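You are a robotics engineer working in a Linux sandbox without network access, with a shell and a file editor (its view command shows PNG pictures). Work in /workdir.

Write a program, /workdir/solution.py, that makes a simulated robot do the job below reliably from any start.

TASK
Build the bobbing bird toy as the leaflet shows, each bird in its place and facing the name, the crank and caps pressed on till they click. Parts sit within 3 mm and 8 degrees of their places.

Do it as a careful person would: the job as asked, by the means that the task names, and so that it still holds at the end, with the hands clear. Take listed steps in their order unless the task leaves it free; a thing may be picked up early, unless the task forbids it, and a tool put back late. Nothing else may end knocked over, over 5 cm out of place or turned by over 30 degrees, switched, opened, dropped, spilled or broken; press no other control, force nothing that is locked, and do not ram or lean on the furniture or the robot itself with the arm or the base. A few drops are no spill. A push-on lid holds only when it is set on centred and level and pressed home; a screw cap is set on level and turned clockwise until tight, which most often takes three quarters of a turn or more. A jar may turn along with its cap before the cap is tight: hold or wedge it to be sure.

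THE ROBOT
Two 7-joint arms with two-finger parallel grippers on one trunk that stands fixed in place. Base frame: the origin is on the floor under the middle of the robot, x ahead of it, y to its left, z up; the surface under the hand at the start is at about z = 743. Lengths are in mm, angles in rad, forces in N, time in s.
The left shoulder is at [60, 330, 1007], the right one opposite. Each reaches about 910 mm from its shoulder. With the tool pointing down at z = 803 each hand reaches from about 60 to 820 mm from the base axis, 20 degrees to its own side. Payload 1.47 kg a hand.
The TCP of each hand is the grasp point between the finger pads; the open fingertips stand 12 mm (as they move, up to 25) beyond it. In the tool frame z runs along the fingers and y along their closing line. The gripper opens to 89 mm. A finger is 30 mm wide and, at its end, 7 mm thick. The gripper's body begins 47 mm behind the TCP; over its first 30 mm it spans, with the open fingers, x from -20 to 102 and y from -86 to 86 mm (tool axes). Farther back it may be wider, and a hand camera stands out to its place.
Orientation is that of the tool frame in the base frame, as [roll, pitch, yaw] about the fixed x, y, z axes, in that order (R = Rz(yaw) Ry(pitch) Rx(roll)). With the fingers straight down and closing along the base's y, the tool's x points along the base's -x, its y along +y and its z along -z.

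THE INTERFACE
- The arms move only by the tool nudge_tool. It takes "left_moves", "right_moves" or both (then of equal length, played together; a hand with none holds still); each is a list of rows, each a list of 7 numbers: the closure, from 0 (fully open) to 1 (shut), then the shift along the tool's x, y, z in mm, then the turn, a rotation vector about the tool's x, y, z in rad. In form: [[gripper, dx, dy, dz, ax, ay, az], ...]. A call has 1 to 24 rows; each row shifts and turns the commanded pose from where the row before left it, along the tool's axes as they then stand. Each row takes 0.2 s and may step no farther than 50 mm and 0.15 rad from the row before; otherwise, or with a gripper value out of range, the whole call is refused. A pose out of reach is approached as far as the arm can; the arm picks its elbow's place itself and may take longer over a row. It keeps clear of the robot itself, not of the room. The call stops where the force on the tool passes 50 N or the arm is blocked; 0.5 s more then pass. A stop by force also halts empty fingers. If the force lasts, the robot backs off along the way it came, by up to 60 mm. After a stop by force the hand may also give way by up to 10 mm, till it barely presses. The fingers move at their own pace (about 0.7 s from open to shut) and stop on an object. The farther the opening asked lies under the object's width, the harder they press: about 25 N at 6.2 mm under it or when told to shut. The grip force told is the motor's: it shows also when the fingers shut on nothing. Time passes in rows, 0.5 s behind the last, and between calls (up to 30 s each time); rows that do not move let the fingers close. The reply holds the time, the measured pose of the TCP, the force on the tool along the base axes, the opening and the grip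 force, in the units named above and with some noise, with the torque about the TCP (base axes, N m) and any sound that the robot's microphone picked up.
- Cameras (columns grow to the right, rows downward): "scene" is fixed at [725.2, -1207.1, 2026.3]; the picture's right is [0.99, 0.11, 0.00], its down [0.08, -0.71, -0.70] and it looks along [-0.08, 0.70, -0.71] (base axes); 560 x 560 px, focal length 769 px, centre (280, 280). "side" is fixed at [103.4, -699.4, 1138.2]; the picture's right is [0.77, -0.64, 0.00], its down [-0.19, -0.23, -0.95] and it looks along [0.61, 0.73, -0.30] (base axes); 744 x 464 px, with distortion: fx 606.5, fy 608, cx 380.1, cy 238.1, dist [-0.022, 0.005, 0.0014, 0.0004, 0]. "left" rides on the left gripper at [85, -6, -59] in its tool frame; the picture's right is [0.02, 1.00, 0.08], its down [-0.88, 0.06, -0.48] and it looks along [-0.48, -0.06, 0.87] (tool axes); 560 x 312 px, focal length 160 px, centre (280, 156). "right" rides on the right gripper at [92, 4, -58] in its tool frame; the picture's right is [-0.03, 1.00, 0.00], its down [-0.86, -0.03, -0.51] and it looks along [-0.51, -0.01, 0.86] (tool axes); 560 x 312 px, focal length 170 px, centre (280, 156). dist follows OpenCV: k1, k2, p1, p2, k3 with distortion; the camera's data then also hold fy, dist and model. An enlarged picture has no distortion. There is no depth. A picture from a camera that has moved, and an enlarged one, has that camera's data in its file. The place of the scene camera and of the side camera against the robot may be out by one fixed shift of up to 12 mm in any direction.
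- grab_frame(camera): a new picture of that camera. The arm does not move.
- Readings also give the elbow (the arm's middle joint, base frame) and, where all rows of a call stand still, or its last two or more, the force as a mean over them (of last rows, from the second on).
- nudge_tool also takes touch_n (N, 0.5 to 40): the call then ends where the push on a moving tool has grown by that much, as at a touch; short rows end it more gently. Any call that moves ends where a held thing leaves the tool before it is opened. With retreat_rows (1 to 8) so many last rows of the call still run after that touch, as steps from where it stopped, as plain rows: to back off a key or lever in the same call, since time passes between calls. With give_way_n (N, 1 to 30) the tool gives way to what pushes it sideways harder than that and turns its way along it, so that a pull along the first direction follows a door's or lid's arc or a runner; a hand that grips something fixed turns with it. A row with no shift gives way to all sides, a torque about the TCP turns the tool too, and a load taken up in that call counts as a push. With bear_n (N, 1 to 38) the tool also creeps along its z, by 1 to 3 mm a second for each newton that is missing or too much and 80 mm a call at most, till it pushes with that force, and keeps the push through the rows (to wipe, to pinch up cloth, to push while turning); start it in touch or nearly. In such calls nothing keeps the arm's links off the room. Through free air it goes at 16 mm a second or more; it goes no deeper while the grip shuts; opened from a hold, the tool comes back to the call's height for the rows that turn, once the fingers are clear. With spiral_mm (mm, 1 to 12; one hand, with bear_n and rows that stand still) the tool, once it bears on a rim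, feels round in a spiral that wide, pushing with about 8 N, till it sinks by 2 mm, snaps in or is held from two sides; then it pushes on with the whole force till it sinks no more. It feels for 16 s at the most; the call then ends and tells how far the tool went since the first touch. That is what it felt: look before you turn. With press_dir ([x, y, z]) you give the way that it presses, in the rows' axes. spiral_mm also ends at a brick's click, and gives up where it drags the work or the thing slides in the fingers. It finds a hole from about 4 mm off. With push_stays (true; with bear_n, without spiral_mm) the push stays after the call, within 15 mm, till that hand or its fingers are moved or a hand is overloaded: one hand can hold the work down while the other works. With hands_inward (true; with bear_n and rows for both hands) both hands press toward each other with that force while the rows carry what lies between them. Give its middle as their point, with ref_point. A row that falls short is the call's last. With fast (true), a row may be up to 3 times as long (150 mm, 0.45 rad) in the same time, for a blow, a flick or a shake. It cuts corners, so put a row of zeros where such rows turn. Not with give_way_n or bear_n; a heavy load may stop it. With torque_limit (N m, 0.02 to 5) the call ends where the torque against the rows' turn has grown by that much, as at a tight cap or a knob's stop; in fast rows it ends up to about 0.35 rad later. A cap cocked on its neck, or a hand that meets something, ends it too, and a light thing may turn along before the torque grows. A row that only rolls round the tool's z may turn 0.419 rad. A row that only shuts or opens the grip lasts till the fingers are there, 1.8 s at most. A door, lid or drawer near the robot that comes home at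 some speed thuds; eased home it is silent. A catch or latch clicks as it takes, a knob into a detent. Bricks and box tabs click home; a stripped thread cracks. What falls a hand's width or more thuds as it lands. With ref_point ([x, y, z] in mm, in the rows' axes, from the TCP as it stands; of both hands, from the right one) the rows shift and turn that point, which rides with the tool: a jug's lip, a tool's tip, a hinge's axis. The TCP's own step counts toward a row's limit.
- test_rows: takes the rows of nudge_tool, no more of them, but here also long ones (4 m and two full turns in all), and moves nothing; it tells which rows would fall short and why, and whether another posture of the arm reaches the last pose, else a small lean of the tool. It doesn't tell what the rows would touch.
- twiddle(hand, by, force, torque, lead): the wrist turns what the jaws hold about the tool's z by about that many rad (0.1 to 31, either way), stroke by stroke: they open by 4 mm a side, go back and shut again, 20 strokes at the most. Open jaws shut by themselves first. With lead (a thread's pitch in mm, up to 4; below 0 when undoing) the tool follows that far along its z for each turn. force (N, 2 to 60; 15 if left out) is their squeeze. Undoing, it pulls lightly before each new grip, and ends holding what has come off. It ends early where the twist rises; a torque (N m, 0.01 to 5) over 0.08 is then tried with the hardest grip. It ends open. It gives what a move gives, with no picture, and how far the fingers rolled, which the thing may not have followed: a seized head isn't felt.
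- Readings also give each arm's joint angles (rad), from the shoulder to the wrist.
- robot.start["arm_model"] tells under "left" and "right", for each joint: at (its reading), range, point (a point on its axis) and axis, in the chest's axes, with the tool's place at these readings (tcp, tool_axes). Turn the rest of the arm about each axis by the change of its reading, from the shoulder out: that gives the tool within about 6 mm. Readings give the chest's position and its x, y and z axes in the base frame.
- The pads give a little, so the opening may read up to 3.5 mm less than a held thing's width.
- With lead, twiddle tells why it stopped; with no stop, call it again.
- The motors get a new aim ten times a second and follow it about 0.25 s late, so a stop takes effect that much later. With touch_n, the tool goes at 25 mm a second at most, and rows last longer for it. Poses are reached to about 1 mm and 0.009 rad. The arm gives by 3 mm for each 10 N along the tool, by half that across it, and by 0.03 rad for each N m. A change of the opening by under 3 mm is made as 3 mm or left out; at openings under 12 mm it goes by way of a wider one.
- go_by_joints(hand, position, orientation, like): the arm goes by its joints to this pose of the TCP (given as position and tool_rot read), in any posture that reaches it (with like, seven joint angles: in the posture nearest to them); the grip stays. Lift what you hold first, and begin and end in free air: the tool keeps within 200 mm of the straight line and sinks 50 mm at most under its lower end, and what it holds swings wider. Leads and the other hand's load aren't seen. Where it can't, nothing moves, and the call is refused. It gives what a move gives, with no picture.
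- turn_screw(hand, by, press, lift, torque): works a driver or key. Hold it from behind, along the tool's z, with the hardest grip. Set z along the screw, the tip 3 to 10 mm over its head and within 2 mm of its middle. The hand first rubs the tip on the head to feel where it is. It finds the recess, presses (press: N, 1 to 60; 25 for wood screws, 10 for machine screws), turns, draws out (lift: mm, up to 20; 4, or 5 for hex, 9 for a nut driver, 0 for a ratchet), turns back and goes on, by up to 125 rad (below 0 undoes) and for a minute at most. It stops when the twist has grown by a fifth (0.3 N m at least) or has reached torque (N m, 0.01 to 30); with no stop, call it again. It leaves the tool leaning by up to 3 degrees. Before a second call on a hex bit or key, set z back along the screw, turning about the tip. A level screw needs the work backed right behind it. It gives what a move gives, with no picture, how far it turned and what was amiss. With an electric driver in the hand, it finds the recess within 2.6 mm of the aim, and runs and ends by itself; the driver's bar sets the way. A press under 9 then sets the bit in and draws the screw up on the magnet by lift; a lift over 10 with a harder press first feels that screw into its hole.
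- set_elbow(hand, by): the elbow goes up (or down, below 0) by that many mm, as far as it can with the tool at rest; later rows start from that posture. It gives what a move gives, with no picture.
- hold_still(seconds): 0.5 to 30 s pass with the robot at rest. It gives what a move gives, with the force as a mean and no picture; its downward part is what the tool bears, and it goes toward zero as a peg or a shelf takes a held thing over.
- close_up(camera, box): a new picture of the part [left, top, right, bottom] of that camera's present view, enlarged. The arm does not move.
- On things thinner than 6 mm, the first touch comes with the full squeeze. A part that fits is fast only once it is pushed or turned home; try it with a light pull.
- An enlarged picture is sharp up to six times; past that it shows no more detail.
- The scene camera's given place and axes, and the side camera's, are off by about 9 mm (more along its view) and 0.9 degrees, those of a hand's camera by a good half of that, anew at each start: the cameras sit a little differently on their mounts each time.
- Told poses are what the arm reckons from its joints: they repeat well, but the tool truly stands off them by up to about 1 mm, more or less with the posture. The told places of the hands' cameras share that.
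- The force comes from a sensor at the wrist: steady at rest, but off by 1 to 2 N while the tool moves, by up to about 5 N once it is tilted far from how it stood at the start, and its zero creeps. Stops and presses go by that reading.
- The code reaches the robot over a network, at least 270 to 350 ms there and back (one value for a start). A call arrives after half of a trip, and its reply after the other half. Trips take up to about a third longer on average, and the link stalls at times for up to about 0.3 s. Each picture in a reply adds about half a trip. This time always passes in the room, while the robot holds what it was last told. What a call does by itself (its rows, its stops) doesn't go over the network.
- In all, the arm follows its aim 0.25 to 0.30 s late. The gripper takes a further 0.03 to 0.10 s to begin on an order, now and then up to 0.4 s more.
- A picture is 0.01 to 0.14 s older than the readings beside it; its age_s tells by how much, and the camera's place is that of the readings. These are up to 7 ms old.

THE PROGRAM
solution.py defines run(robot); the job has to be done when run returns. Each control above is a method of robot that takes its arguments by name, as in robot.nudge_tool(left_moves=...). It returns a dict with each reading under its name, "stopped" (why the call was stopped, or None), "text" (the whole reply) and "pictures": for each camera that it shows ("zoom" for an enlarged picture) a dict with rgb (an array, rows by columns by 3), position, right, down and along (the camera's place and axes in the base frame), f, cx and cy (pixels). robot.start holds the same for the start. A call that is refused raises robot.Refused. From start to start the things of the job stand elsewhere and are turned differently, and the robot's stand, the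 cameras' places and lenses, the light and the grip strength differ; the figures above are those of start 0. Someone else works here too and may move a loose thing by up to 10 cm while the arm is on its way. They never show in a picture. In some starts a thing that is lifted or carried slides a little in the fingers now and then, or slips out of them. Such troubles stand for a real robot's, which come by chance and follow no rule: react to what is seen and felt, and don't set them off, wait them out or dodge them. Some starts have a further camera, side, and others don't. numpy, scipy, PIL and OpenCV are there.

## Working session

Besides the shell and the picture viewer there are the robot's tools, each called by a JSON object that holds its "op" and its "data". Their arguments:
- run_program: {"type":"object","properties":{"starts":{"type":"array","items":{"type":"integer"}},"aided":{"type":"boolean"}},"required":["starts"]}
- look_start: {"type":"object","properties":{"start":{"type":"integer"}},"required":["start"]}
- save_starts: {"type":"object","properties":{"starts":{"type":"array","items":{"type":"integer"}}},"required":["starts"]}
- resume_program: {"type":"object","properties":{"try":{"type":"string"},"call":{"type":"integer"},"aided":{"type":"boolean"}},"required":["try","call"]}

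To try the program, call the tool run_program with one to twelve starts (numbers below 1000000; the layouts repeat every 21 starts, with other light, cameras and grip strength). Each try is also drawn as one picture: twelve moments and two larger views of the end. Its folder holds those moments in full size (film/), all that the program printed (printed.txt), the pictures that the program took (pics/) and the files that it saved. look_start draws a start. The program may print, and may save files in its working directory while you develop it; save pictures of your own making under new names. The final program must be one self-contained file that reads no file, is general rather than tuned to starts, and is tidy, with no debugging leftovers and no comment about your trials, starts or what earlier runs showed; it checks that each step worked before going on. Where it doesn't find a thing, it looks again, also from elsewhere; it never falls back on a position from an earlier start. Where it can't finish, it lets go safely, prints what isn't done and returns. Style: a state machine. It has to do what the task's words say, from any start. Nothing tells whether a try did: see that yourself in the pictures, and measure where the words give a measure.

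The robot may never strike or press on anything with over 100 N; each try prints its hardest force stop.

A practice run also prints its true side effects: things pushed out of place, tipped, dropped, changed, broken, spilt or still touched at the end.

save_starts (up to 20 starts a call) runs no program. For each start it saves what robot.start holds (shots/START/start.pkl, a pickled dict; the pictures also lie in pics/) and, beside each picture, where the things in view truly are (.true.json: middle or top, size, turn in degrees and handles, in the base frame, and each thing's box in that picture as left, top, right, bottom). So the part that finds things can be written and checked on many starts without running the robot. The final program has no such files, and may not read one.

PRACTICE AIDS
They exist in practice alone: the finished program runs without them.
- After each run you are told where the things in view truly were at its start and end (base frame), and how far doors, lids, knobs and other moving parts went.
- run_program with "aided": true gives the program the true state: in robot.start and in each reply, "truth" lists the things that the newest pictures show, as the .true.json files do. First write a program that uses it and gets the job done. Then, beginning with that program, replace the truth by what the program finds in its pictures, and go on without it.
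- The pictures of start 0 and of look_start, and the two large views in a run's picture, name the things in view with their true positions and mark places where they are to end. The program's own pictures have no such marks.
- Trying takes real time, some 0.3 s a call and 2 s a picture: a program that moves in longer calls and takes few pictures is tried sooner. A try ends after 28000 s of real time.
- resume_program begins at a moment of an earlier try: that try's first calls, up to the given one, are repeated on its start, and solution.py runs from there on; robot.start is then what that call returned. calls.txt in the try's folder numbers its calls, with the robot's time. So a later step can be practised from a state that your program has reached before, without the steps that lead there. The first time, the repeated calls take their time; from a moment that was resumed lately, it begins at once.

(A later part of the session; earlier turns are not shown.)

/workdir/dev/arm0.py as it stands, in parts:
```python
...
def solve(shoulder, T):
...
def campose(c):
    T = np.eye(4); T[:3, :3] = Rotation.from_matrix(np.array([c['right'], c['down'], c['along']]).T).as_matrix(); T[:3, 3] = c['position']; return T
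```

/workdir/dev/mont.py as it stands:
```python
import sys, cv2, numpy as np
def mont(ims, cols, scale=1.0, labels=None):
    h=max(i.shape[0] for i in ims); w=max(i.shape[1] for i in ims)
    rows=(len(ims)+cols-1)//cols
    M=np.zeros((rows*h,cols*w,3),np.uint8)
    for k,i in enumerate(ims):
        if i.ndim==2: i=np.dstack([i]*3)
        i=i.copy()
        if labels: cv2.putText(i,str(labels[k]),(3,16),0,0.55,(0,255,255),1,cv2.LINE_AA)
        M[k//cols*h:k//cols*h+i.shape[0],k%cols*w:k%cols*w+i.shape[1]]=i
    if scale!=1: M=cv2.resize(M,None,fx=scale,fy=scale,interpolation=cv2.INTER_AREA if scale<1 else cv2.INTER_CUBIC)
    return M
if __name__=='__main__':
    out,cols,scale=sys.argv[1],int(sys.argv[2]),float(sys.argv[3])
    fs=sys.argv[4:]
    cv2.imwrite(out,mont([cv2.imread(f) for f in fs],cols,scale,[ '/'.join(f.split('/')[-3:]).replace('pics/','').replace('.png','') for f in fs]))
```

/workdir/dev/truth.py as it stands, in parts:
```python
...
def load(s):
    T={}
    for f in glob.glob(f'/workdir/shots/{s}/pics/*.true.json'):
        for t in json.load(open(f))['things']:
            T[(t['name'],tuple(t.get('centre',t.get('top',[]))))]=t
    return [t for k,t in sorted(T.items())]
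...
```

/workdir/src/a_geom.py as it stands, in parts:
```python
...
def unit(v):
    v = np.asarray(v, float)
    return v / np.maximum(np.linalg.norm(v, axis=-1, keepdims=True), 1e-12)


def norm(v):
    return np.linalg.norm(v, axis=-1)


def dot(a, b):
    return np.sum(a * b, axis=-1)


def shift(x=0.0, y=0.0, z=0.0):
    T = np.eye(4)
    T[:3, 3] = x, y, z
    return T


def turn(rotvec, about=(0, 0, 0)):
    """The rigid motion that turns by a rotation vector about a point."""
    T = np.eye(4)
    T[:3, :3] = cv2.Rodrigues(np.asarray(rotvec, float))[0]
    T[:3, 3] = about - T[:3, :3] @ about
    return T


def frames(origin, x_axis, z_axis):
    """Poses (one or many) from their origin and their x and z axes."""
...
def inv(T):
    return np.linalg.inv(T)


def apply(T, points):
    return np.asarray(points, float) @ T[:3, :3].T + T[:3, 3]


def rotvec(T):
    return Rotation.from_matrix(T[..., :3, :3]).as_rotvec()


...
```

```bash
cd /workdir && cat > dev/ba.py <<'E'
import sys,pickle
exec(open('/workdir/src/a_geom.py').read()); exec(open('/workdir/dev/arm0.py').read())
from scipy.sparse import lil_matrix
np.set_printoptions(suppress=True,precision=2,linewidth=200)
run=sys.argv[1]
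D=pickle.load(open(run+'/data.pkl','rb')); data=D['data']
V=[x for x in data if x['side'] in('left','right') and x['tag']!='fingers']
sift=cv2.SIFT_create(1500,contrastThreshold=0.015,enable_precise_upscale=True)
for x in V:
    c=x['pic']; g=cv2.cvtColor(c['rgb'],cv2.COLOR_RGB2GRAY)
    k,d=sift.detectAndCompute(g,None); p=np.array([a.pt for a in k]).reshape(-1,2)
    r=np.c_[(p[:,0]+.5-c['cx'])/c['f'],(p[:,1]+.5-c['cy'])/c['f'],np.ones(len(p))]
    x['r']=r; x['d']=d; x['T']=campose(c); x['sz']=np.array([a.size for a in k])
bf=cv2.BFMatcher()
def epi(Ta,Tb,ra,rb):
    a=unit(np.einsum('...ij,...j->...i',Ta[...,:3,:3],ra)); b=unit(np.einsum('...ij,...j->...i',Tb[...,:3,:3],rb)); t=Tb[...,:3,3]-Ta[...,:3,3]
    n=np.cross(a,b); s=norm(n); gap=dot(n,t)/s
    da=dot(np.cross(t,b),n)/s**2; db=dot(np.cross(t,a),n)/s**2
    return gap,da,db,s
I=[];J=[];A=[];B=[];W=[]
for i,a in enumerate(V):
    for j,b in enumerate(V[:i]):
        if len(a['r'])<5 or len(b['r'])<5 or not 20<norm(a['T'][:3,3]-b['T'][:3,3])<300: continue
        m=[p for p,q in bf.knnMatch(a['d'],b['d'],k=2) if p.distance<.72*q.distance]
        if len(m)<6: continue
        ia=np.array([p.queryIdx for p in m]); ib=np.array([p.trainIdx for p in m])
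        gap,da,db,s=epi(a['T'],b['T'],a['r'][ia],b['r'][ib])
        ok=(abs(gap)<18)&(da>100)&(db>100)&(da<600)&(db<600)&(s>.08)&(a['sz'][ia]<7)&(b['sz'][ib]<7)
        if ok.sum()<6: continue
        I+=[i]*ok.sum();J+=[j]*ok.sum();A+=list(a['r'][ia[ok]]);B+=list(b['r'][ib[ok]]);W+=list(1/np.hypot(da[ok]/a['pic']['f'],db[ok]/b['pic']['f']))
I,J,A,B,W=map(np.array,(I,J,A,B,W)); print(len(I),'matches')
T0=np.array([x['T'] for x in V]); side=np.array([x['side']=='right' for x in V]).astype(int)
F=np.array([x['pic']['f'] for x in V]); wide=np.array([x['wide'] for x in V])
def M(p):
    T=np.tile(np.eye(4),(len(p),1,1)); T[:,:3,:3]=Rotation.from_rotvec(p[:,3:]/1000).as_matrix(); T[:,:3,3]=p[:,:3]; return T
nv=len(V)//2
def poses(p):
    T=T0@M(p[:12].reshape(2,6))[side]
    if len(p)>20: T=T@M(p[20:].reshape(-1,6))[np.arange(len(V))//2]
    return T
def res(p,intr=1e3):
    T=poses(p)
    def fix(r,K):
        r=r.copy(); r[:,:2]+=p[16:18]/F[K,None]; r[:,:2]*=(1+p[12:14][side[K]]/1000+p[14:16][side[K]]/1000*dot(r[:,:2],r[:,:2]))[:,None]; return r
    e=epi(T[I],T[J],fix(A,I),fix(B,J))[0]*W/0.25
    e=np.sign(e)*np.sqrt(SC**2*np.log1p((e/SC)**2))
    return np.r_[e,p[12:20]*intr,(p[20:].reshape(-1,6)/[.5,.5,.5,1.5,1.5,1.5]).ravel()]
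p=np.zeros(20)
for SC in (20,5,1.5): p=least_squares(res,p).x
print(p[:12],np.median(abs(res(p)[:len(I)]))*.25)
q=least_squares(res,p,args=(1e-3,)).x; print(q,np.median(abs(res(q)[:len(I)]))*.25)
p=np.r_[p,np.zeros(6*nv)]
for it in range(6):
    r0=res(p); Jm=np.array([(res(p+1e-3*e)-r0)/1e-3 for e in np.eye(len(p))],np.float32).T
    p=p-np.linalg.solve((Jm.T@Jm).astype(float),Jm.T@r0)
print(p[:12],np.median(abs(res(p)[:len(I)]))*.25)
T=poses(p); T1=poses(p[:20])
for k in range(0,nv,2): 
    tcp=V[2*k]['tool'][:3,3]; E=T[2*k]@inv(T1[2*k])
    print(V[2*k]['tag'],V[2*k]['side'],apply(E,tcp)-tcp,1000*rotvec(E))
for x,t in zip(V,T):
    x['cam']=t
    for k in('r','d','sz'): del x[k]
pickle.dump(D,open(run+'/ba.pkl','wb'))
E
time python3 dev/ba.py runs/006_start4
```

```text
10907 matches
[-0.29 -1.89  0.29  3.83 -8.64  8.92 -5.19 -6.96 -2.96 -2.66  4.83 -2.95] 0.19681599866243296
[-0.24 -1.79 -0.64  3.66 -8.85  9.11 -5.04 -6.89 -3.82 -2.84  4.28 -2.8  -2.67 -2.84 -0.87 -0.61 -0.   -0.05  0.    0.  ] 0.19464019856698245
[-0.32 -2.98  2.71  3.17 -8.72  8.84 -4.69 -7.9  -0.67 -3.78  3.76 -3.41] 0.1586820111013564
frame right [ 0.14  0.24 -0.21] [0.7  1.2  0.23]
frame right [ 0.03  0.68 -0.53] [ 0.04  0.03 -0.5 ]
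frame right [-0.16  0.36 -0.17] [-0.24 -0.79 -1.09]
frame right [0.63 0.77 0.05] [ 0.39 -0.8  -1.02]
frame right [ 0.6  -0.26  0.29] [-0.32  1.1  -0.41]
shaft right [-0.29 -0.33  0.63] [ 0.8   0.6  -0.53]
shaft right [-0.72  0.21  0.44] [0.83 1.83 0.33]
shaft right [-0.84  0.09  0.49] [ 0.52  1.12 -0.45]
crank right [ 0.05 -0.18  0.2 ] [0.08 0.4  0.08]
crank right [-0.14  0.13  0.04] [-0.26  0.9   0.42]
crank right [ 0.02  0.06 -0.26] [-0.21 -0.26 -0.05]
bird right [0.23 0.3  0.29] [ 1.48 -0.59 -0.91]
bird right [ 0.08  0.06 -0.84] [-0.84 -0.4  -0.56]
bird right [-0.14 -0.1  -0.3 ] [-0.04  0.72  0.32]
bird right [ 0.18  0.2  -0.33] [-0.48  0.02  0.48]
bird right [-0.6   0.41  0.16] [ 1.13 -0.29  0.72]
frame left [0.3  0.12 0.57] [-0.51  1.32  1.3 ]
frame left [-0.21  0.63  0.25] [-1.77  0.22  0.58]
frame left [-0.34 -0.   -0.06] [-0.91 -0.6  -0.14]
frame left [ 0.76 -0.29 -0.22] [-0.2  -0.38  0.77]
frame left [-0.19 -0.43 -0.25] [ 0.32  0.06 -0.07]
deck left [ 0.65 -0.02  0.52] [-0.02  0.1   0.18]
deck left [ 0.14 -0.03  0.05] [-0.24  0.08  0.55]
rod left [ 0. -0.  0.] [ 0.  0. -0.]
rod left [-0.73  0.12  0.9 ] [-0.33  2.4  -2.15]
rod left [-0.03  0.2   0.16] [1.14 0.67 1.76]
rod left [-0.85 -0.56  0.44] [-0.    0.05 -1.2 ]
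cap left [-0.28  0.11  0.17] [ 0.38  0.4  -0.03]
cap left [-0.56 -0.07 -0.06] [-0.09  0.44 -1.74]
real	0m15.404s
user	0m21.837s
sys	0m1.115s
```

```bash
cd /workdir && cat > src/b_shape.py <<'E'

# --------------------------------------------------------------------------- shapes


class Solid:
    """A convex piece of a part: the hull of some corners, in one paint."""

    def __init__(self, corners, paint):
        self.corners = np.asarray(corners, float)
        self.paint = paint
        self.hull = ConvexHull(self.corners)
        self.planes = np.unique(self.hull.equations.round(4), axis=0)
        self.centre = (self.corners.min(0) + self.corners.max(0)) / 2
        self.radius = norm(self.corners - self.centre).max()

    def moved(self, T):
        return Solid(apply(T, self.corners), self.paint)

    def distance(self, points):
        """How far points lie outside the solid, at least; below 0 inside."""
        return (points @ self.planes[:, :3].T + self.planes[:, 3]).max(-1)

    def hides(self, points, eye, margin):
        """Whether the solid, grown by a margin, lies between each point and the eye."""
        rays = points - eye
        hidden = np.zeros(len(points), bool)
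        near = norm(np.cross(unit(rays), self.centre - eye)) < self.radius + 2 * abs(margin)
        slope = rays[near] @ self.planes[:, :3].T + 1e-12
        cut = (margin - self.planes[:, :3] @ eye - self.planes[:, 3]) / slope
        enter = np.where(slope < 0, cut, 0).max(1, initial=0)
        leave = np.where(slope > 0, cut, 1).min(1, initial=1)
        hidden[near] = enter < leave
        return hidden

    def edge_samples(self, step):
        """Rows of point, direction, the normals of both faces and the length stood for."""
        rows, hull = [], self.hull
        for face, neighbours in enumerate(hull.neighbors):
            for corner, other in enumerate(neighbours):
                first, second = hull.equations[face, :3], hull.equations[other, :3]
                if other > face and first @ second < 0.9999:
                    a, b = self.corners[np.delete(hull.simplices[face], corner)]
                    rows += line_samples(a, b, first, second, step)
        return rows

    def skin_samples(self, step):
        """Points spread over the faces, with the faces' normals."""
        triangles = self.corners[self.hull.simplices]
        areas = norm(np.cross(triangles[:, 1] - triangles[:, 0], triangles[:, 2] - triangles[:, 0])) / 2
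        count = int(areas.sum() / step ** 2) + 1
        k = np.arange(count) + 0.5
        face = np.searchsorted(np.cumsum(areas), k * areas.sum() / count)
        u, v = np.sqrt(k * 0.7548777 % 1), k * 0.5698403 % 1
        points = np.einsum("nk,nkd->nd", np.c_[1 - u, u * (1 - v), u * v], triangles[face])
        return points, self.hull.equations[face, :3]


def line_samples(a, b, first, second, step):
    length = np.linalg.norm(b - a)
    count = max(int(round(length / step)), 1)
    return [[*(a + (b - a) * (k + 0.5) / count), *((b - a) / length), *first, *second, length / count]
            for k in range(count)]


def box(xs, ys, zs, paint):
    return Solid(list(itertools.product(xs, ys, zs)), paint)


def ring(radius, z, x=0.0, y=0.0, sides=32):
    angles = (np.arange(sides) + 0.5) * 2 * np.pi / sides
    return np.c_[x + radius * np.cos(angles), y + radius * np.sin(angles), np.full(sides, z)]


def lathe(profile, paint, x=0.0, y=0.0, sides=32):
    """A turned piece round an upright axis, from pairs of radius and height."""
    return Solid(np.vstack([ring(radius, z, x, y, sides) for radius, z in profile]), paint)


class Shape:
    """A part's form: convex solids, and the rims of its holes as (corners, normal of the face)."""

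    def __init__(self, solids, rims=(), step=2.0):
        self.solids = solids
        corners = np.vstack([solid.corners for solid in solids])
        self.corners = corners[ConvexHull(corners).vertices]
        self.centre = (corners.min(0) + corners.max(0)) / 2
        self.radius = norm(corners - self.centre).max()
        edges, skin, normals, paints = [], [], [], []
        for solid in solids:
            rows = np.array(solid.edge_samples(step))
            keep = self.distance(rows[:, :3], solid) > -0.1
            for face, other in ((rows[:, 6:9], rows[:, 9:12]), (rows[:, 9:12], rows[:, 6:9])):
                beyond = rows[:, :3] + 0.4 * unit(other - face * dot(face, other)[:, None])
                keep &= abs(self.distance(beyond, solid)) > 0.05
            edges.append(rows[keep])
            points, facing = solid.skin_samples(1.5 * step)
            outside = self.distance(points, solid) > 0.1
            skin.append(points[outside])
            normals.append(facing[outside])
            paints += [solid.paint] * outside.sum()
        for loop, normal in rims:
            for a, b in zip(loop, np.roll(loop, 1, 0)):
                edges.append(line_samples(a, b, normal, np.zeros(3), step))
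        edges = np.vstack(edges)
        self.points, self.tangents, self.first, self.second = np.split(edges[:, :12], 4, axis=1)
        self.lengths = edges[:, 12]
        self.skin, self.normals, self.paints = np.vstack(skin), np.vstack(normals), np.array(paints)

    def distance(self, points, but=None):
        distances = [solid.distance(points) for solid in self.solids if solid is not but]
        return np.min(distances + [np.full(points.shape[:-1], 1e3)], axis=0)

    def hides(self, points, eye, margin):
        return np.any([solid.hides(points, eye, margin) for solid in self.solids], axis=0)

    def seen_edges(self, eye):
        """The edge samples that show from an eye (in the part's axes), and their weights."""
        first, second = dot(self.first, eye - self.points) > 0, dot(self.second, eye - self.points) > 0
        outline = first != second
        crease = first & second & (dot(self.first, self.second) < 0.6)
        index = np.flatnonzero(outline | crease)
        index = index[~self.hides(self.points[index], eye, -0.15)]
        return index, np.where(outline[index], 1.0, 0.4)

E
cat > src/d_vision.py <<'E'

# --------------------------------------------------------------------------- pictures


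def camera_pose(data):
    """The camera's pose as a picture's data tell it."""
    along = unit(data["along"])
    return frames(data["position"], unit(np.cross(data["down"], along)), along)


class Picture:
    """One picture, with its camera's pose and the bodies that may hide something in it."""

    def __init__(self, data, pose, screens=()):
        self.pose, self.screens = pose, list(screens)
        self.f, self.centre = data["f"], np.array([data["cx"], data["cy"]]) - 0.5
        self.rgb = np.asarray(data["rgb"], np.float32) / 255
        self.size = np.array(self.rgb.shape[1::-1])
        self.lab = cv2.GaussianBlur(cv2.cvtColor(self.rgb, cv2.COLOR_RGB2Lab), (0, 0), 0.7)
        self.lab *= np.float32([1, 1.5, 1.5])

    @property
    def eye(self):
        return self.pose[:3, 3]

    def project(self, points):
        local = (points - self.eye) @ self.pose[:3, :3]
        return self.centre + self.f * local[..., :2] / np.maximum(local[..., 2:], 1e-3)

    def rays(self, pixels):
        flat = (np.asarray(pixels, float) - self.centre) / self.f
        return flat @ self.pose[:3, :2].T + self.pose[:3, 2]

    def at_height(self, pixels, z):
        rays = self.rays(pixels)
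        return self.eye + rays * ((z - self.eye[2]) / np.minimum(rays[..., 2:], -1e-3))

    def holds(self, pixels, border=2):
        return np.all((pixels >= border) & (pixels <= self.size - 1 - border), axis=-1)

    def pixels_per_mm(self, point):
        return self.f / max((point - self.eye) @ self.pose[:3, 2], 1.0)

    def shows(self, points, screens=(), margin=0.5):
        """Whether points lie in the picture and nothing known stands before them."""
        seen = self.holds(self.project(points))
        for shape, pose in self.screens + list(screens):
            back = inv(pose)
            seen[seen] = ~shape.hides(apply(back, points[seen]), apply(back, self.eye), margin)
        return seen


def sample(image, pixels):
    """An image's values between its pixels, for an array of pixels of any form."""
    flat = pixels.reshape(-1, 2).astype(np.float32)
    padded = np.zeros((len(flat) // 1024 + 1, 1024, 2), np.float32)
    padded.reshape(-1, 2)[:len(flat)] = flat
    values = cv2.remap(image, padded, None, cv2.INTER_LINEAR, borderMode=cv2.BORDER_REPLICATE)
    return values.reshape((-1,) + image.shape[2:])[:len(flat)].reshape(pixels.shape[:-1] + image.shape[2:])


class Outline:
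    """The edges of a posed shape that a picture should show, and the picture's edges near them."""

    PEAKS = 3

    def __init__(self, picture, shape, pose, screens=()):
        index, weights = shape.seen_edges(apply(inv(pose), picture.eye))
        world = apply(pose, shape.points[index])
        seen = picture.shows(world, screens)
        self.picture, self.index, world = picture, index[seen], world[seen]
        self.points = shape.points[self.index]
        self.pixels = picture.project(world)
        along = picture.project(world + 0.1 * shape.tangents[self.index] @ pose[:3, :3].T) - self.pixels
        self.along = unit(along)
        self.across = self.along[:, ::-1] * [1, -1]
        self.weights = weights[seen] * shape.lengths[self.index] * norm(along) * 10

    def find_edges(self, reach):
        """Notes the clearest edges of the same direction within reach (pixels) of each sample."""
        steps = np.arange(-int(reach) - 2, int(reach) + 3)
        grid = (self.pixels[:, None, None] + self.across[:, None, None] * steps[:, None]
                + self.along[:, None, None] * np.array([-1.5, 0, 1.5])[:, None, None])
        colours = sample(self.picture.lab, grid)
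        profile = colours.mean(1)
        slope = norm(profile[:, 2:] - profile[:, :-2]) / 2
        askew = norm(colours[:, 2, 2:-2] - colours[:, 0, 2:-2]) / 3
        before, here, after = slope[:, :-2], slope[:, 1:-1], slope[:, 2:]
        peak = (here > before) & (here >= after) & (askew < 0.6 * here)
        offsets = steps[2:-2] + 0.5 * (before - after) / np.minimum(before - 2 * here + after, -1e-6)
        strength = np.where(peak, np.maximum(here - 0.7, 0) / (here + 1.5), 0)
        best = np.argsort(-strength, axis=1)[:, :self.PEAKS]
        self.strength = np.take_along_axis(strength, best, 1)
        self.offsets = np.where(self.strength > 0, np.take_along_axis(offsets, best, 1), 0)
        return self

    def moved_by(self, pose):
        """How far (pixels) each sample moves across its edge when the shape takes this pose."""
        return dot(self.picture.project(apply(pose, self.points)) - self.pixels, self.across)

    def misses(self, moved, spread):
        """The distance from each moved sample to its likeliest edge, and how likely that edge is."""
        gaps = self.offsets - moved[..., None]
        belief = self.strength / (1 + (gaps / spread) ** 2) ** 2
        best = belief.argmax(-1)[..., None]
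        return np.take_along_axis(gaps, best, -1)[..., 0], np.take_along_axis(belief, best, -1)[..., 0]

E
cat > dev/shapefit.py <<'E'
import sys,pickle,time
sys.path.insert(0,'/workdir/dev')
from mont import mont
for f in ('src/a_geom.py','src/b_shape.py','src/d_vision.py'): exec(open('/workdir/'+f).read())
np.set_printoptions(suppress=True,precision=2,linewidth=200)
def draw(pic,items,k=2,crop=True,size=None):
    im=cv2.resize((np.clip(pic.rgb[:,:,::-1]**0.8,0,1)*255).astype(np.uint8),None,fx=k,fy=k,interpolation=cv2.INTER_CUBIC); allp=[]
    for shape,pose in items:
        o=Outline(pic,shape,pose); P=(o.pixels+.5)*k-.5; allp.append(P)
        for p in P: cv2.circle(im,(int(p[0]*16),int(p[1]*16)),12,(255,255,0),-1,cv2.LINE_AA,4)
    P=np.vstack(allp)
    if crop and len(P):
        a=np.maximum(P.min(0)-25,0).astype(int); b=(P.max(0)+25).astype(int); im=im[a[1]:b[1],a[0]:b[0]]
    if size:
        f=min(size[0]/im.shape[1],size[1]/im.shape[0]); im=cv2.resize(im,None,fx=f,fy=f,interpolation=cv2.INTER_AREA)
    return im
def mot(v,c): return shift(*v[:3])@turn(np.array(v[3:])/100,c)
def shapefit(build,par,fixed,groups,sched,step=2.0,vs=0.4,verbose=True):
    """groups: list of [pose,[pictures]]; sample points follow their edge's end corners."""
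    names=[k for k in par if k not in fixed]; par=dict(par)
    for g in groups:
        for p in g[1]:
            if not hasattr(p,'off'): p.off=np.zeros(3)
    nv=sum(len(g[1]) for g in groups); n=len(names)+6*len(groups)+3*nv
    for reach in sched:
        so,ri=build(**par); shape=Shape(so,ri,step)
        def allc(so,ri): return np.vstack([s.corners for s in so]+[l for l,_ in ri])
        C=allc(so,ri); dC=np.array([(allc(*build(**{**par,k:par[k]+.01}))-C)/.01 for k in names]).reshape(len(names),len(C),3)
        E=[];o=0
        for s in so:
            t=s.hull.simplices; E+=[np.sort(t[:,c],1)+o for c in ([0,1],[1,2],[0,2])]; o+=len(s.corners)
        for l,_ in ri: E.append(np.c_[np.arange(len(l)),np.roll(np.arange(len(l)),1)]+o); o+=len(l)
        E=np.unique(np.vstack(E),axis=0); L=norm(C[E[:,1]]-C[E[:,0]]); cnt=np.maximum(np.round(L/step),1).astype(int)
        ei=np.repeat(np.arange(len(E)),cnt); tt=np.concatenate([(np.arange(c)+.5)/c for c in cnt])
        j=cKDTree(C[E[ei,0]]*(1-tt[:,None])+C[E[ei,1]]*tt[:,None]).query(shape.points)[1]; ei=ei[j]; tt=tt[j][:,None]
        dP=dC[:,E[ei,0]]*(1-tt)+dC[:,E[ei,1]]*tt
        obs=[];v=0;prior=np.r_[np.full(len(names),2.0),np.full(6*len(groups),.05),np.full(3*nv,1/vs**2)]; x0=np.zeros(n)
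        for gi,(pose,pics) in enumerate(groups):
            for p in pics:
                P=shift(*p.off)@pose; s=p.pixels_per_mm(apply(P,shape.centre)); o=Outline(p,shape,P).find_edges(max(reach*s,2))
                J=np.zeros((len(o.index),n))
                for k in range(len(names)): J[:,k]=dot(p.project(apply(P,o.points+.01*dP[k,o.index]))-o.pixels,o.across)/.01
                for k in range(6): J[:,len(names)+6*gi+k]=o.moved_by(P@mot(np.eye(6)[k]*.01,shape.centre))/.01
                b=len(names)+6*len(groups)+3*v; v+=1; x0[b:b+3]=-p.off
                for k in range(3): J[:,b+k]=o.moved_by(shift(*np.eye(3)[k]*.01)@P)/.01
                obs.append((o,J,max(reach*s/2,.8),p,b))
        x=np.zeros(n)
        for it in range(6):
            H=np.diag(prior); g=prior*x0; tot=[]
            for o,J,sp,p,b in obs:
                r,w=o.misses(J@x,sp); tot.append((w*o.weights).sum()/max(o.weights.sum(),1)); w=w*o.weights/sp**2
                H=H+J.T@(J*w[:,None]); g=g+J.T@(w*(r+J@x))
            x=np.linalg.solve(H,g)
        for k,nm in enumerate(names): par[nm]+=x[k]
        for gi,gr in enumerate(groups): gr[0]=gr[0]@mot(x[len(names)+6*gi:][:6],shape.centre)
        for o,J,sp,p,b in obs: p.off=p.off+x[b:b+3]
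    sd=np.sqrt(np.diag(np.linalg.inv(H)))
    if verbose:
        print(', '.join(f'{k}={par[k]:.2f}'+('(?)' if sd[i]>.15 else '') for i,k in enumerate(names)))
        print('support',np.array(tot))
        for g in groups: print('pose',g[0][:3,3],np.degrees(Rotation.from_matrix(g[0][:3,:3]).as_euler('xyz')))
    return par,Shape(*build(**par),step)
def loadrun(run):
    D=pickle.load(open(run+'/ba.pkl','rb'))
    def pics(tag):
        out=[]
        for x in D['data']:
            if x['tag']==tag and not x['wide']:
                p=Picture(x['pic'],x.get('cam',camera_pose(x['pic']))); p.x=x; out.append(p)
        return out
    return D,pics
def show(groups,shape,out,cols=3,sel=None,size=(640,420),k=2):
    ims=[draw(p,[(shape,shift(*getattr(p,'off',(0,0,0)))@g[0])],k,size=size) for g in groups for p in g[1]]
    if sel: ims=[ims[i] for i in sel]
    cv2.imwrite(out,mont(ims,cols))
E
cat > dev/m_frame.py <<'E'
exec(open('/workdir/dev/shapefit.py').read())
def build(L,W,H,xi,xo,yf,yb,top,sw,sy,sb,cw,ch,px,py,pr,pt,pc,e):
    so=[Solid([[a*(L-d),b*(W-d),z] for a in(-1,1) for b in(-1,1) for d,z in((0,0),(0,H-e),(e,H))],'wood')]
    for s in(-1,1):
        xs=(s*xi,s*xo)
        so.append(box(xs,(yf,yb),(H,sb),'wood'))
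        for d,y in((-1,yf),(1,yb)):
            so.append(Solid([[x,*p] for x in xs for p in((y,H),(y,top),(sy+d*(sw+cw),top),(sy+d*sw,top-ch),(sy+d*sw,H))],'wood'))
        so.append(lathe([(pr,top),(pr,pt-pc),(pr-pc,pt)],'pale',s*px,py))
    return so,[]
par=dict(L=98,W=41.5,H=12,xi=75,xo=90,yf=-28,yb=28,top=70,sw=6.5,sy=0,sb=38,cw=4,ch=6,px=82.5,py=19,pr=4,pt=99,pc=1,e=1)
if __name__=='__main__':
    D,pics=loadrun('/workdir/runs/006_start4')
    G=[[shift(550,-47,747.3)@turn(Z*np.radians(-91)),pics('frame')]]
    par,shape=shapefit(build,par,['pt','e','pc'],G,[4,4,3,3,2,1.5,1,.7])
    show(G,shape,'/workdir/v/a.png',sel=[0,1,2,5,6,8,9,15,16])
E
time python3 dev/m_frame.py
```

```text
L=97.21, W=41.19, H=12.51, xi=76.08, xo=89.81, yf=-29.16, yb=29.35, top=66.97, sw=6.31, sy=0.05, sb=35.50, cw=2.31, ch=5.52(?), px=82.95, py=19.55, pr=3.89
support [0.64 0.61 0.6  0.52 0.64 0.61 0.62 0.57 0.6  0.71 0.63 0.48 0.57 0.51 0.62 0.53 0.62 0.59 0.64 0.67]
pose [550.78 -46.32 750.68] [  0.12  -0.06 -91.52]
real	0m2.365s
user	0m3.733s
sys	0m0.208s
```

View /workdir/v/a.png

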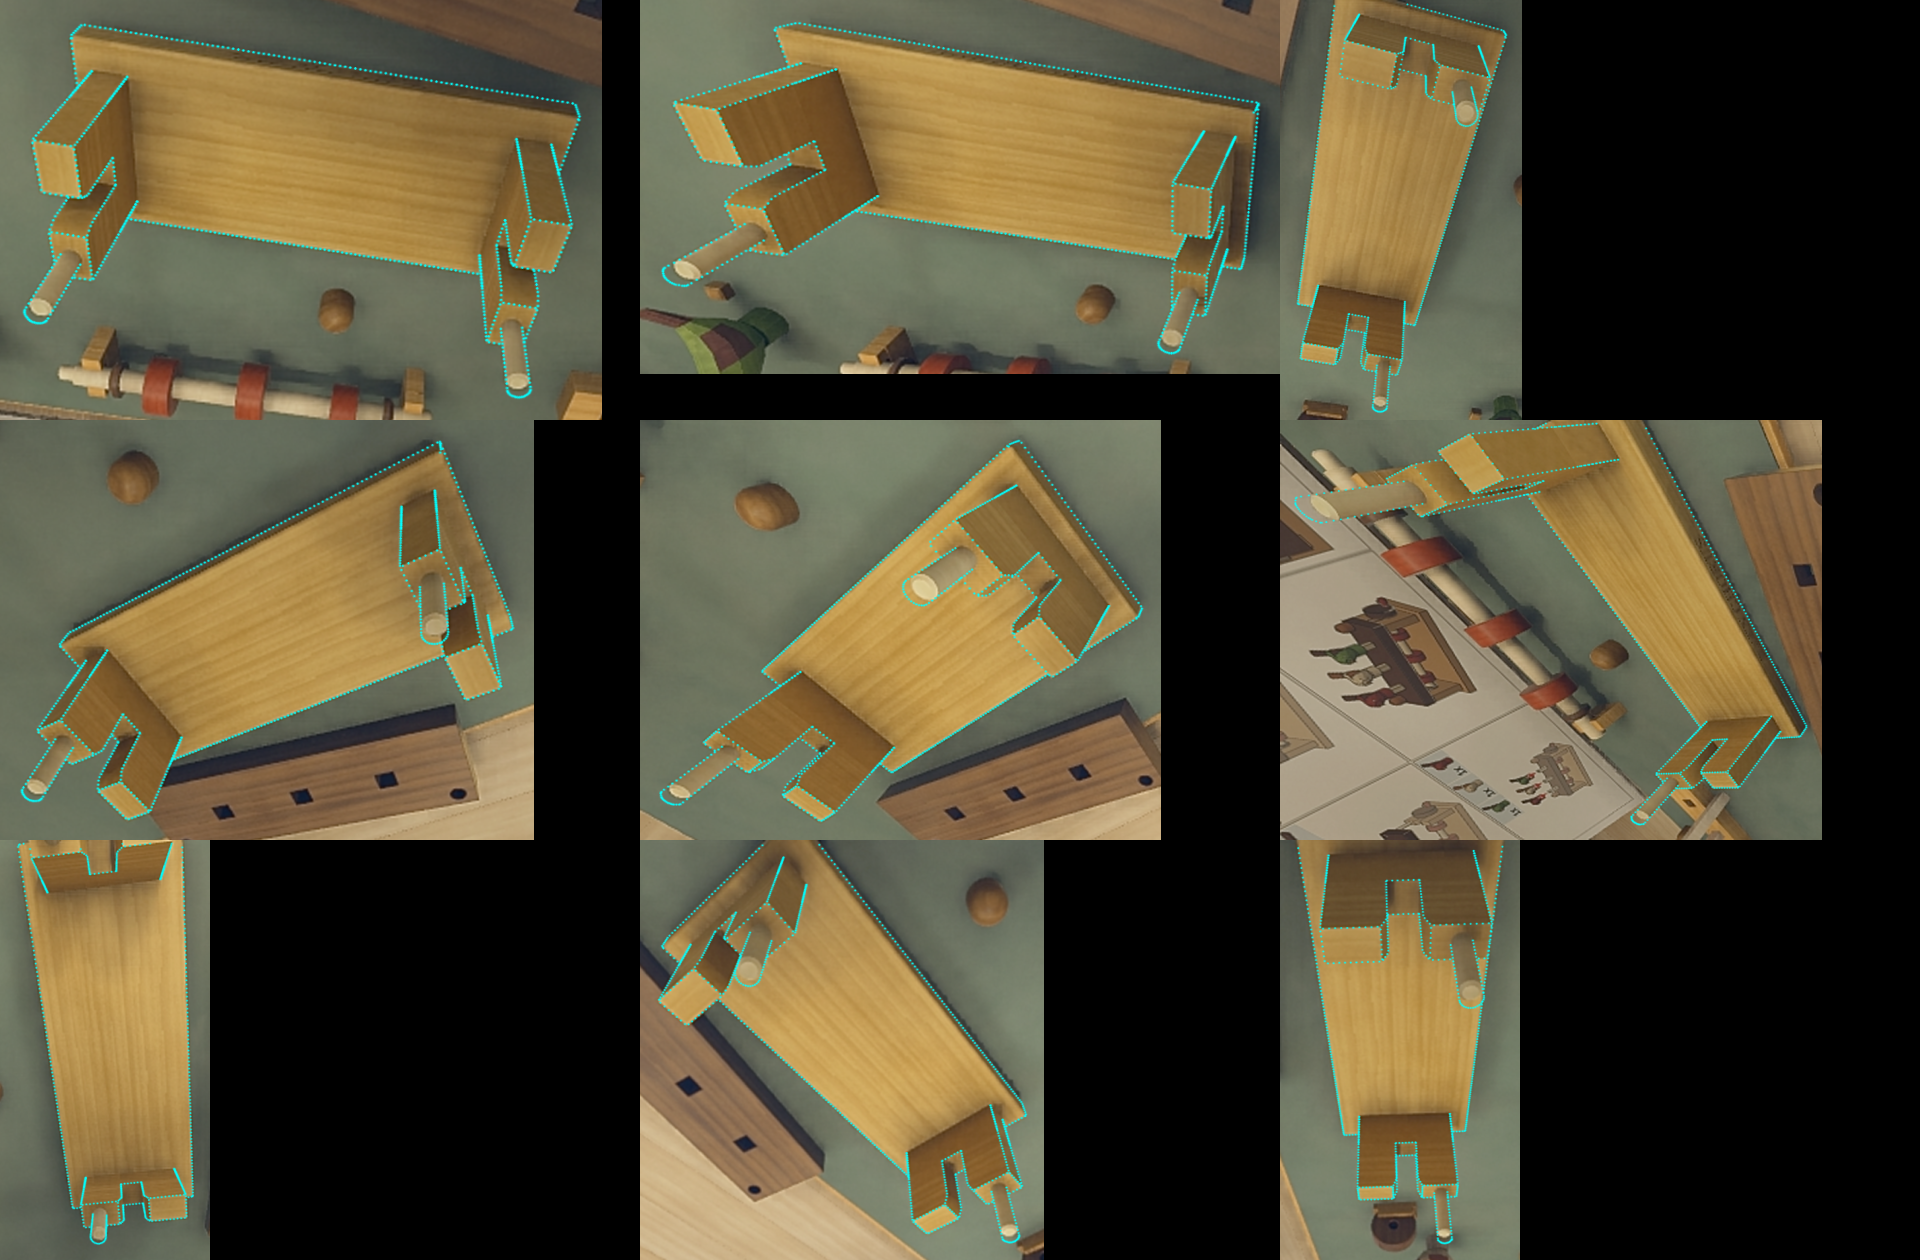

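```bash
cd /workdir && cat >> src/d_vision.py <<'E'

def fit_edges(pictures, shape, place, doubts, reaches, screens=(), slack=0.3):
    """Finds the values x for which the shape, posed by place(x, picture), lies on the pictures' edges.

    doubts tell how far each value may stray from 0, reaches (mm) how far edges are sought round by
    round, and slack (mm) how far a camera may stand off its place. Returns x, and for each picture
    the share of the outline that was found.
    """
    n = len(doubts)
    doubts = np.r_[doubts, np.full(3 * len(pictures), slack)]
    x = np.zeros(len(doubts))

    def posed(values, k):
        return shift(*values[n + 3 * k:n + 3 * k + 3]) @ place(values[:n], pictures[k])

    for reach in reaches:
        views = []
        for k, picture in enumerate(pictures):
            pose = posed(x, k)
            zoom = picture.pixels_per_mm(apply(pose, shape.centre))
            outline = Outline(picture, shape, pose, screens).find_edges(max(reach * zoom, 2.5))
            slopes = np.zeros((len(outline.points), len(x)))
            for j in [*range(n), *range(n + 3 * k, n + 3 * k + 3)]:
                slopes[:, j] = outline.moved_by(posed(x + 1e-4 * np.eye(len(x))[j], k)) / 1e-4
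            views.append((outline, slopes, max(reach * zoom / 2, 0.8)))
        step = np.zeros(len(x))
        for _ in range(6):
            matrix, pull = np.diag(doubts ** -2.0), -x / doubts ** 2
            for outline, slopes, spread in views:
                moved = slopes @ step
                gaps, belief = outline.misses(moved, spread)
                weights = 0.3 * belief * outline.weights / spread ** 2
                matrix += slopes.T @ (slopes * weights[:, None])
                pull += slopes.T @ (weights * (gaps + moved))
            step = np.linalg.solve(matrix, pull)
        x += step
    found = [np.sum(outline.weights * np.minimum(outline.misses(slopes @ step, 2 * spread)[1] / 0.4, 1))
             / max(outline.weights.sum(), 20) for outline, slopes, spread in views]
    return x[:n], np.array(found)


def nudged(pose, x, about):
    """A pose shifted by x[:3] and turned by x[3:6] about a point given in its own axes."""
    return shift(*x[:3]) @ turn(x[3:6], apply(pose, about)) @ pose

E
cat > dev/m_frame.py <<'E'
exec(open('/workdir/dev/shapefit.py').read())
def build(L,W,H,xi,xo,yb,top,sw,sb,cw,ch,px,py,pr,pt,pc,e):
    so=[Solid([[a*(L-d),b*(W-f),z] for a in(-1,1) for b in(-1,1) for d,f,z in((e,e,0),(0,e,e),(e,0,e),(0,e,H-e),(e,0,H-e),(e,e,H))],'wood')]
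    for s in(-1,1):
        xs=(s*xi,s*xo)
        so.append(box(xs,(-yb,yb),(H,sb),'wood'))
        for d in(-1,1):
            so.append(Solid([[x,d*y,z] for x in xs for y,z in((yb,H),(yb,top),(sw+cw,top),(sw,top-ch),(sw,H))],'wood'))
        so.append(lathe([(pr,top),(pr,pt-pc),(pr-pc,pt)],'pale',s*px,py))
    return so,[]
par=dict(L=97.21, W=41.19, H=12.51, xi=76.08, xo=89.81, yb=29.25, top=66.97, sw=6.31, sb=35.50, cw=2.31, ch=5.52, px=82.95, py=19.55, pr=3.89,pt=97,pc=1,e=1)
if __name__=='__main__':
    D,pics=loadrun('/workdir/runs/006_start4')
    P=pics('frame'); pose=shift(550.8,-46.3,750.5)@turn(Z*np.radians(-91.5))
    for it in range(2):
        G=[[pose,P]]
        par,shape=shapefit(build,par,[],G,[2,1.5,1,.7,.7]); pose=G[0][0]
        for p in P:
            x,f=fit_edges([p],shape,lambda x,p:nudged(pose,x,shape.centre),[5,5,5,.05,.05,.05],[2,1,.6,.6],slack=.001)
            p.obj=inv(p.pose)@nudged(pose,x,shape.centre); p.off=np.zeros(3)
        def M(v): return shift(*v[:3])@turn(v[3:]/1000)
        def errs(v):
            out=[]
            for p in P:
                E=camera_pose(p.x['pic'])@M(v[6:12] if p.x['side']=='right' else v[:6])@p.obj@inv(pose@M(v[12:18])@(M(v[18:24]) if p.x['side']=='left' else np.eye(4))); c=apply(pose,shape.centre)
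                out.append(np.r_[apply(E,c)-c,1000*rotvec(E)])
            return np.array(out)
        v=least_squares(lambda v:(errs(v)/[.3,.3,.3,1.5,1.5,1.5]).ravel(),np.zeros(24)).x
        print(v.reshape(4,6)); pose=pose@M(v[12:18])
        for x in D['data']:
            if x['side'] in('left','right'): x['cam']=camera_pose(x['pic'])@M(v[6:12] if x['side']=='right' else v[:6])
        for p in P: p.pose=p.x['cam']
        v[12:18]=0
    print(errs(v))
    pickle.dump(D,open('/workdir/runs/006_start4/ba.pkl','wb'))
    z=[(i,x) for i,x in enumerate(D['data']) if not x['wide'] and x['tag'] in('bird',)]+[(i,x) for i,x in enumerate(D['data']) if not x['wide'] and x['tag'] in('fingers',)][:4]+[(i,x) for i,x in enumerate(D['data']) if not x['wide'] and x['tag'] in('rod','cap')][-4:-1]
    cv2.imwrite('/workdir/v/a.png',mont([x['pic']['rgb'][::-1,::-1,::-1] for i,x in z],4,0.85,[f"{i} {x['tag']}" for i,x in z]))
E
time python3 dev/m_frame.py
```

```text
L=97.27, W=41.22, H=14.14, xi=76.08, xo=89.81, yb=29.25, top=68.29, sw=6.31, sb=36.82, cw=2.31, ch=5.43(?), px=82.94, py=19.46, pr=3.89, pt=96.81(?), pc=1.46(?), e=1.38
support [0.68 0.65 0.62 0.55 0.68 0.64 0.66 0.6  0.63 0.73 0.66 0.51 0.6  0.54 0.66 0.55 0.64 0.62 0.66 0.69]
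pose [550.79 -46.32 749.35] [  0.06  -0.05 -91.52]
[[-0.14 -3.29  3.1   2.96 -8.54  8.07]
 [-5.07 -8.31 -0.15 -2.85  3.94 -2.47]
 [ 0.31 -0.17 -0.65 -0.14 -0.17 -0.31]
 [-0.33  0.24  0.28 -0.17 -0.47  0.86]]
L=97.36, W=41.26, H=14.15, xi=76.14, xo=89.88, yb=29.28, top=68.35, sw=6.31, sb=36.84, cw=2.33, ch=5.43(?), px=83.00, py=19.49, pr=3.90, pt=96.87(?), pc=1.44(?), e=1.40
support [0.68 0.65 0.62 0.55 0.68 0.66 0.66 0.59 0.63 0.73 0.66 0.51 0.6  0.54 0.66 0.56 0.65 0.62 0.66 0.69]
pose [550.77 -46.45 748.63] [  0.06  -0.05 -91.51]
[[-0.15 -3.16  2.8   3.05 -8.54  8.03]
 [-5.04 -8.1  -0.55 -2.74  3.94 -2.43]
 [ 0.21 -0.15  0.26  0.03 -0.31 -0.53]
 [-0.34  0.24  0.15 -0.15 -0.45  0.94]]
[[ 0.02 -0.44  0.44 -0.15 -0.17 -0.33]
 [ 0.    0.5   0.05 -0.39 -0.31 -0.59]
 [-0.1  -0.08  0.18 -0.08 -0.47  0.22]
 [ 0.04  0.19 -0.01 -0.11 -0.02  0.35]
 [ 0.22  0.21 -0.18 -0.38 -0.78  0.65]
 [-0.11  0.13 -0.59  1.36  0.71 -0.01]
 [-0.24 -0.56 -0.26 -0.3  -0.23  0.33]
 [ 0.26 -0.11  0.22  0.37 -0.09 -0.23]
 [-0.2   0.27  0.05 -0.26  0.74 -0.76]
 [ 0.12 -0.11  0.09 -0.06  0.63  0.37]
 [-0.01  0.06  0.16 -0.65 -0.64 -1.21]
 [ 0.04  0.04 -0.24  1.88 -0.83 -0.01]
 [-0.06 -0.24 -0.04 -0.24 -0.29 -0.24]
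 [ 0.16 -0.45 -0.1   0.5   0.82  0.45]
 [ 0.22  0.13 -0.08  0.49 -0.05  0.88]
 [-0.07 -0.18 -0.61 -1.89  0.5   1.44]
 [ 0.04  0.06  0.07  1.1   0.09 -0.54]
 [-0.43  0.07 -0.02  0.8  -0.77  0.05]
 [ 0.02  0.02  0.46 -0.23  0.39 -1.35]
 [ 0.09  0.49  0.38 -1.76  0.79  0.52]]
real	0m4.423s
user	0m6.197s
sys	0m0.224s
```

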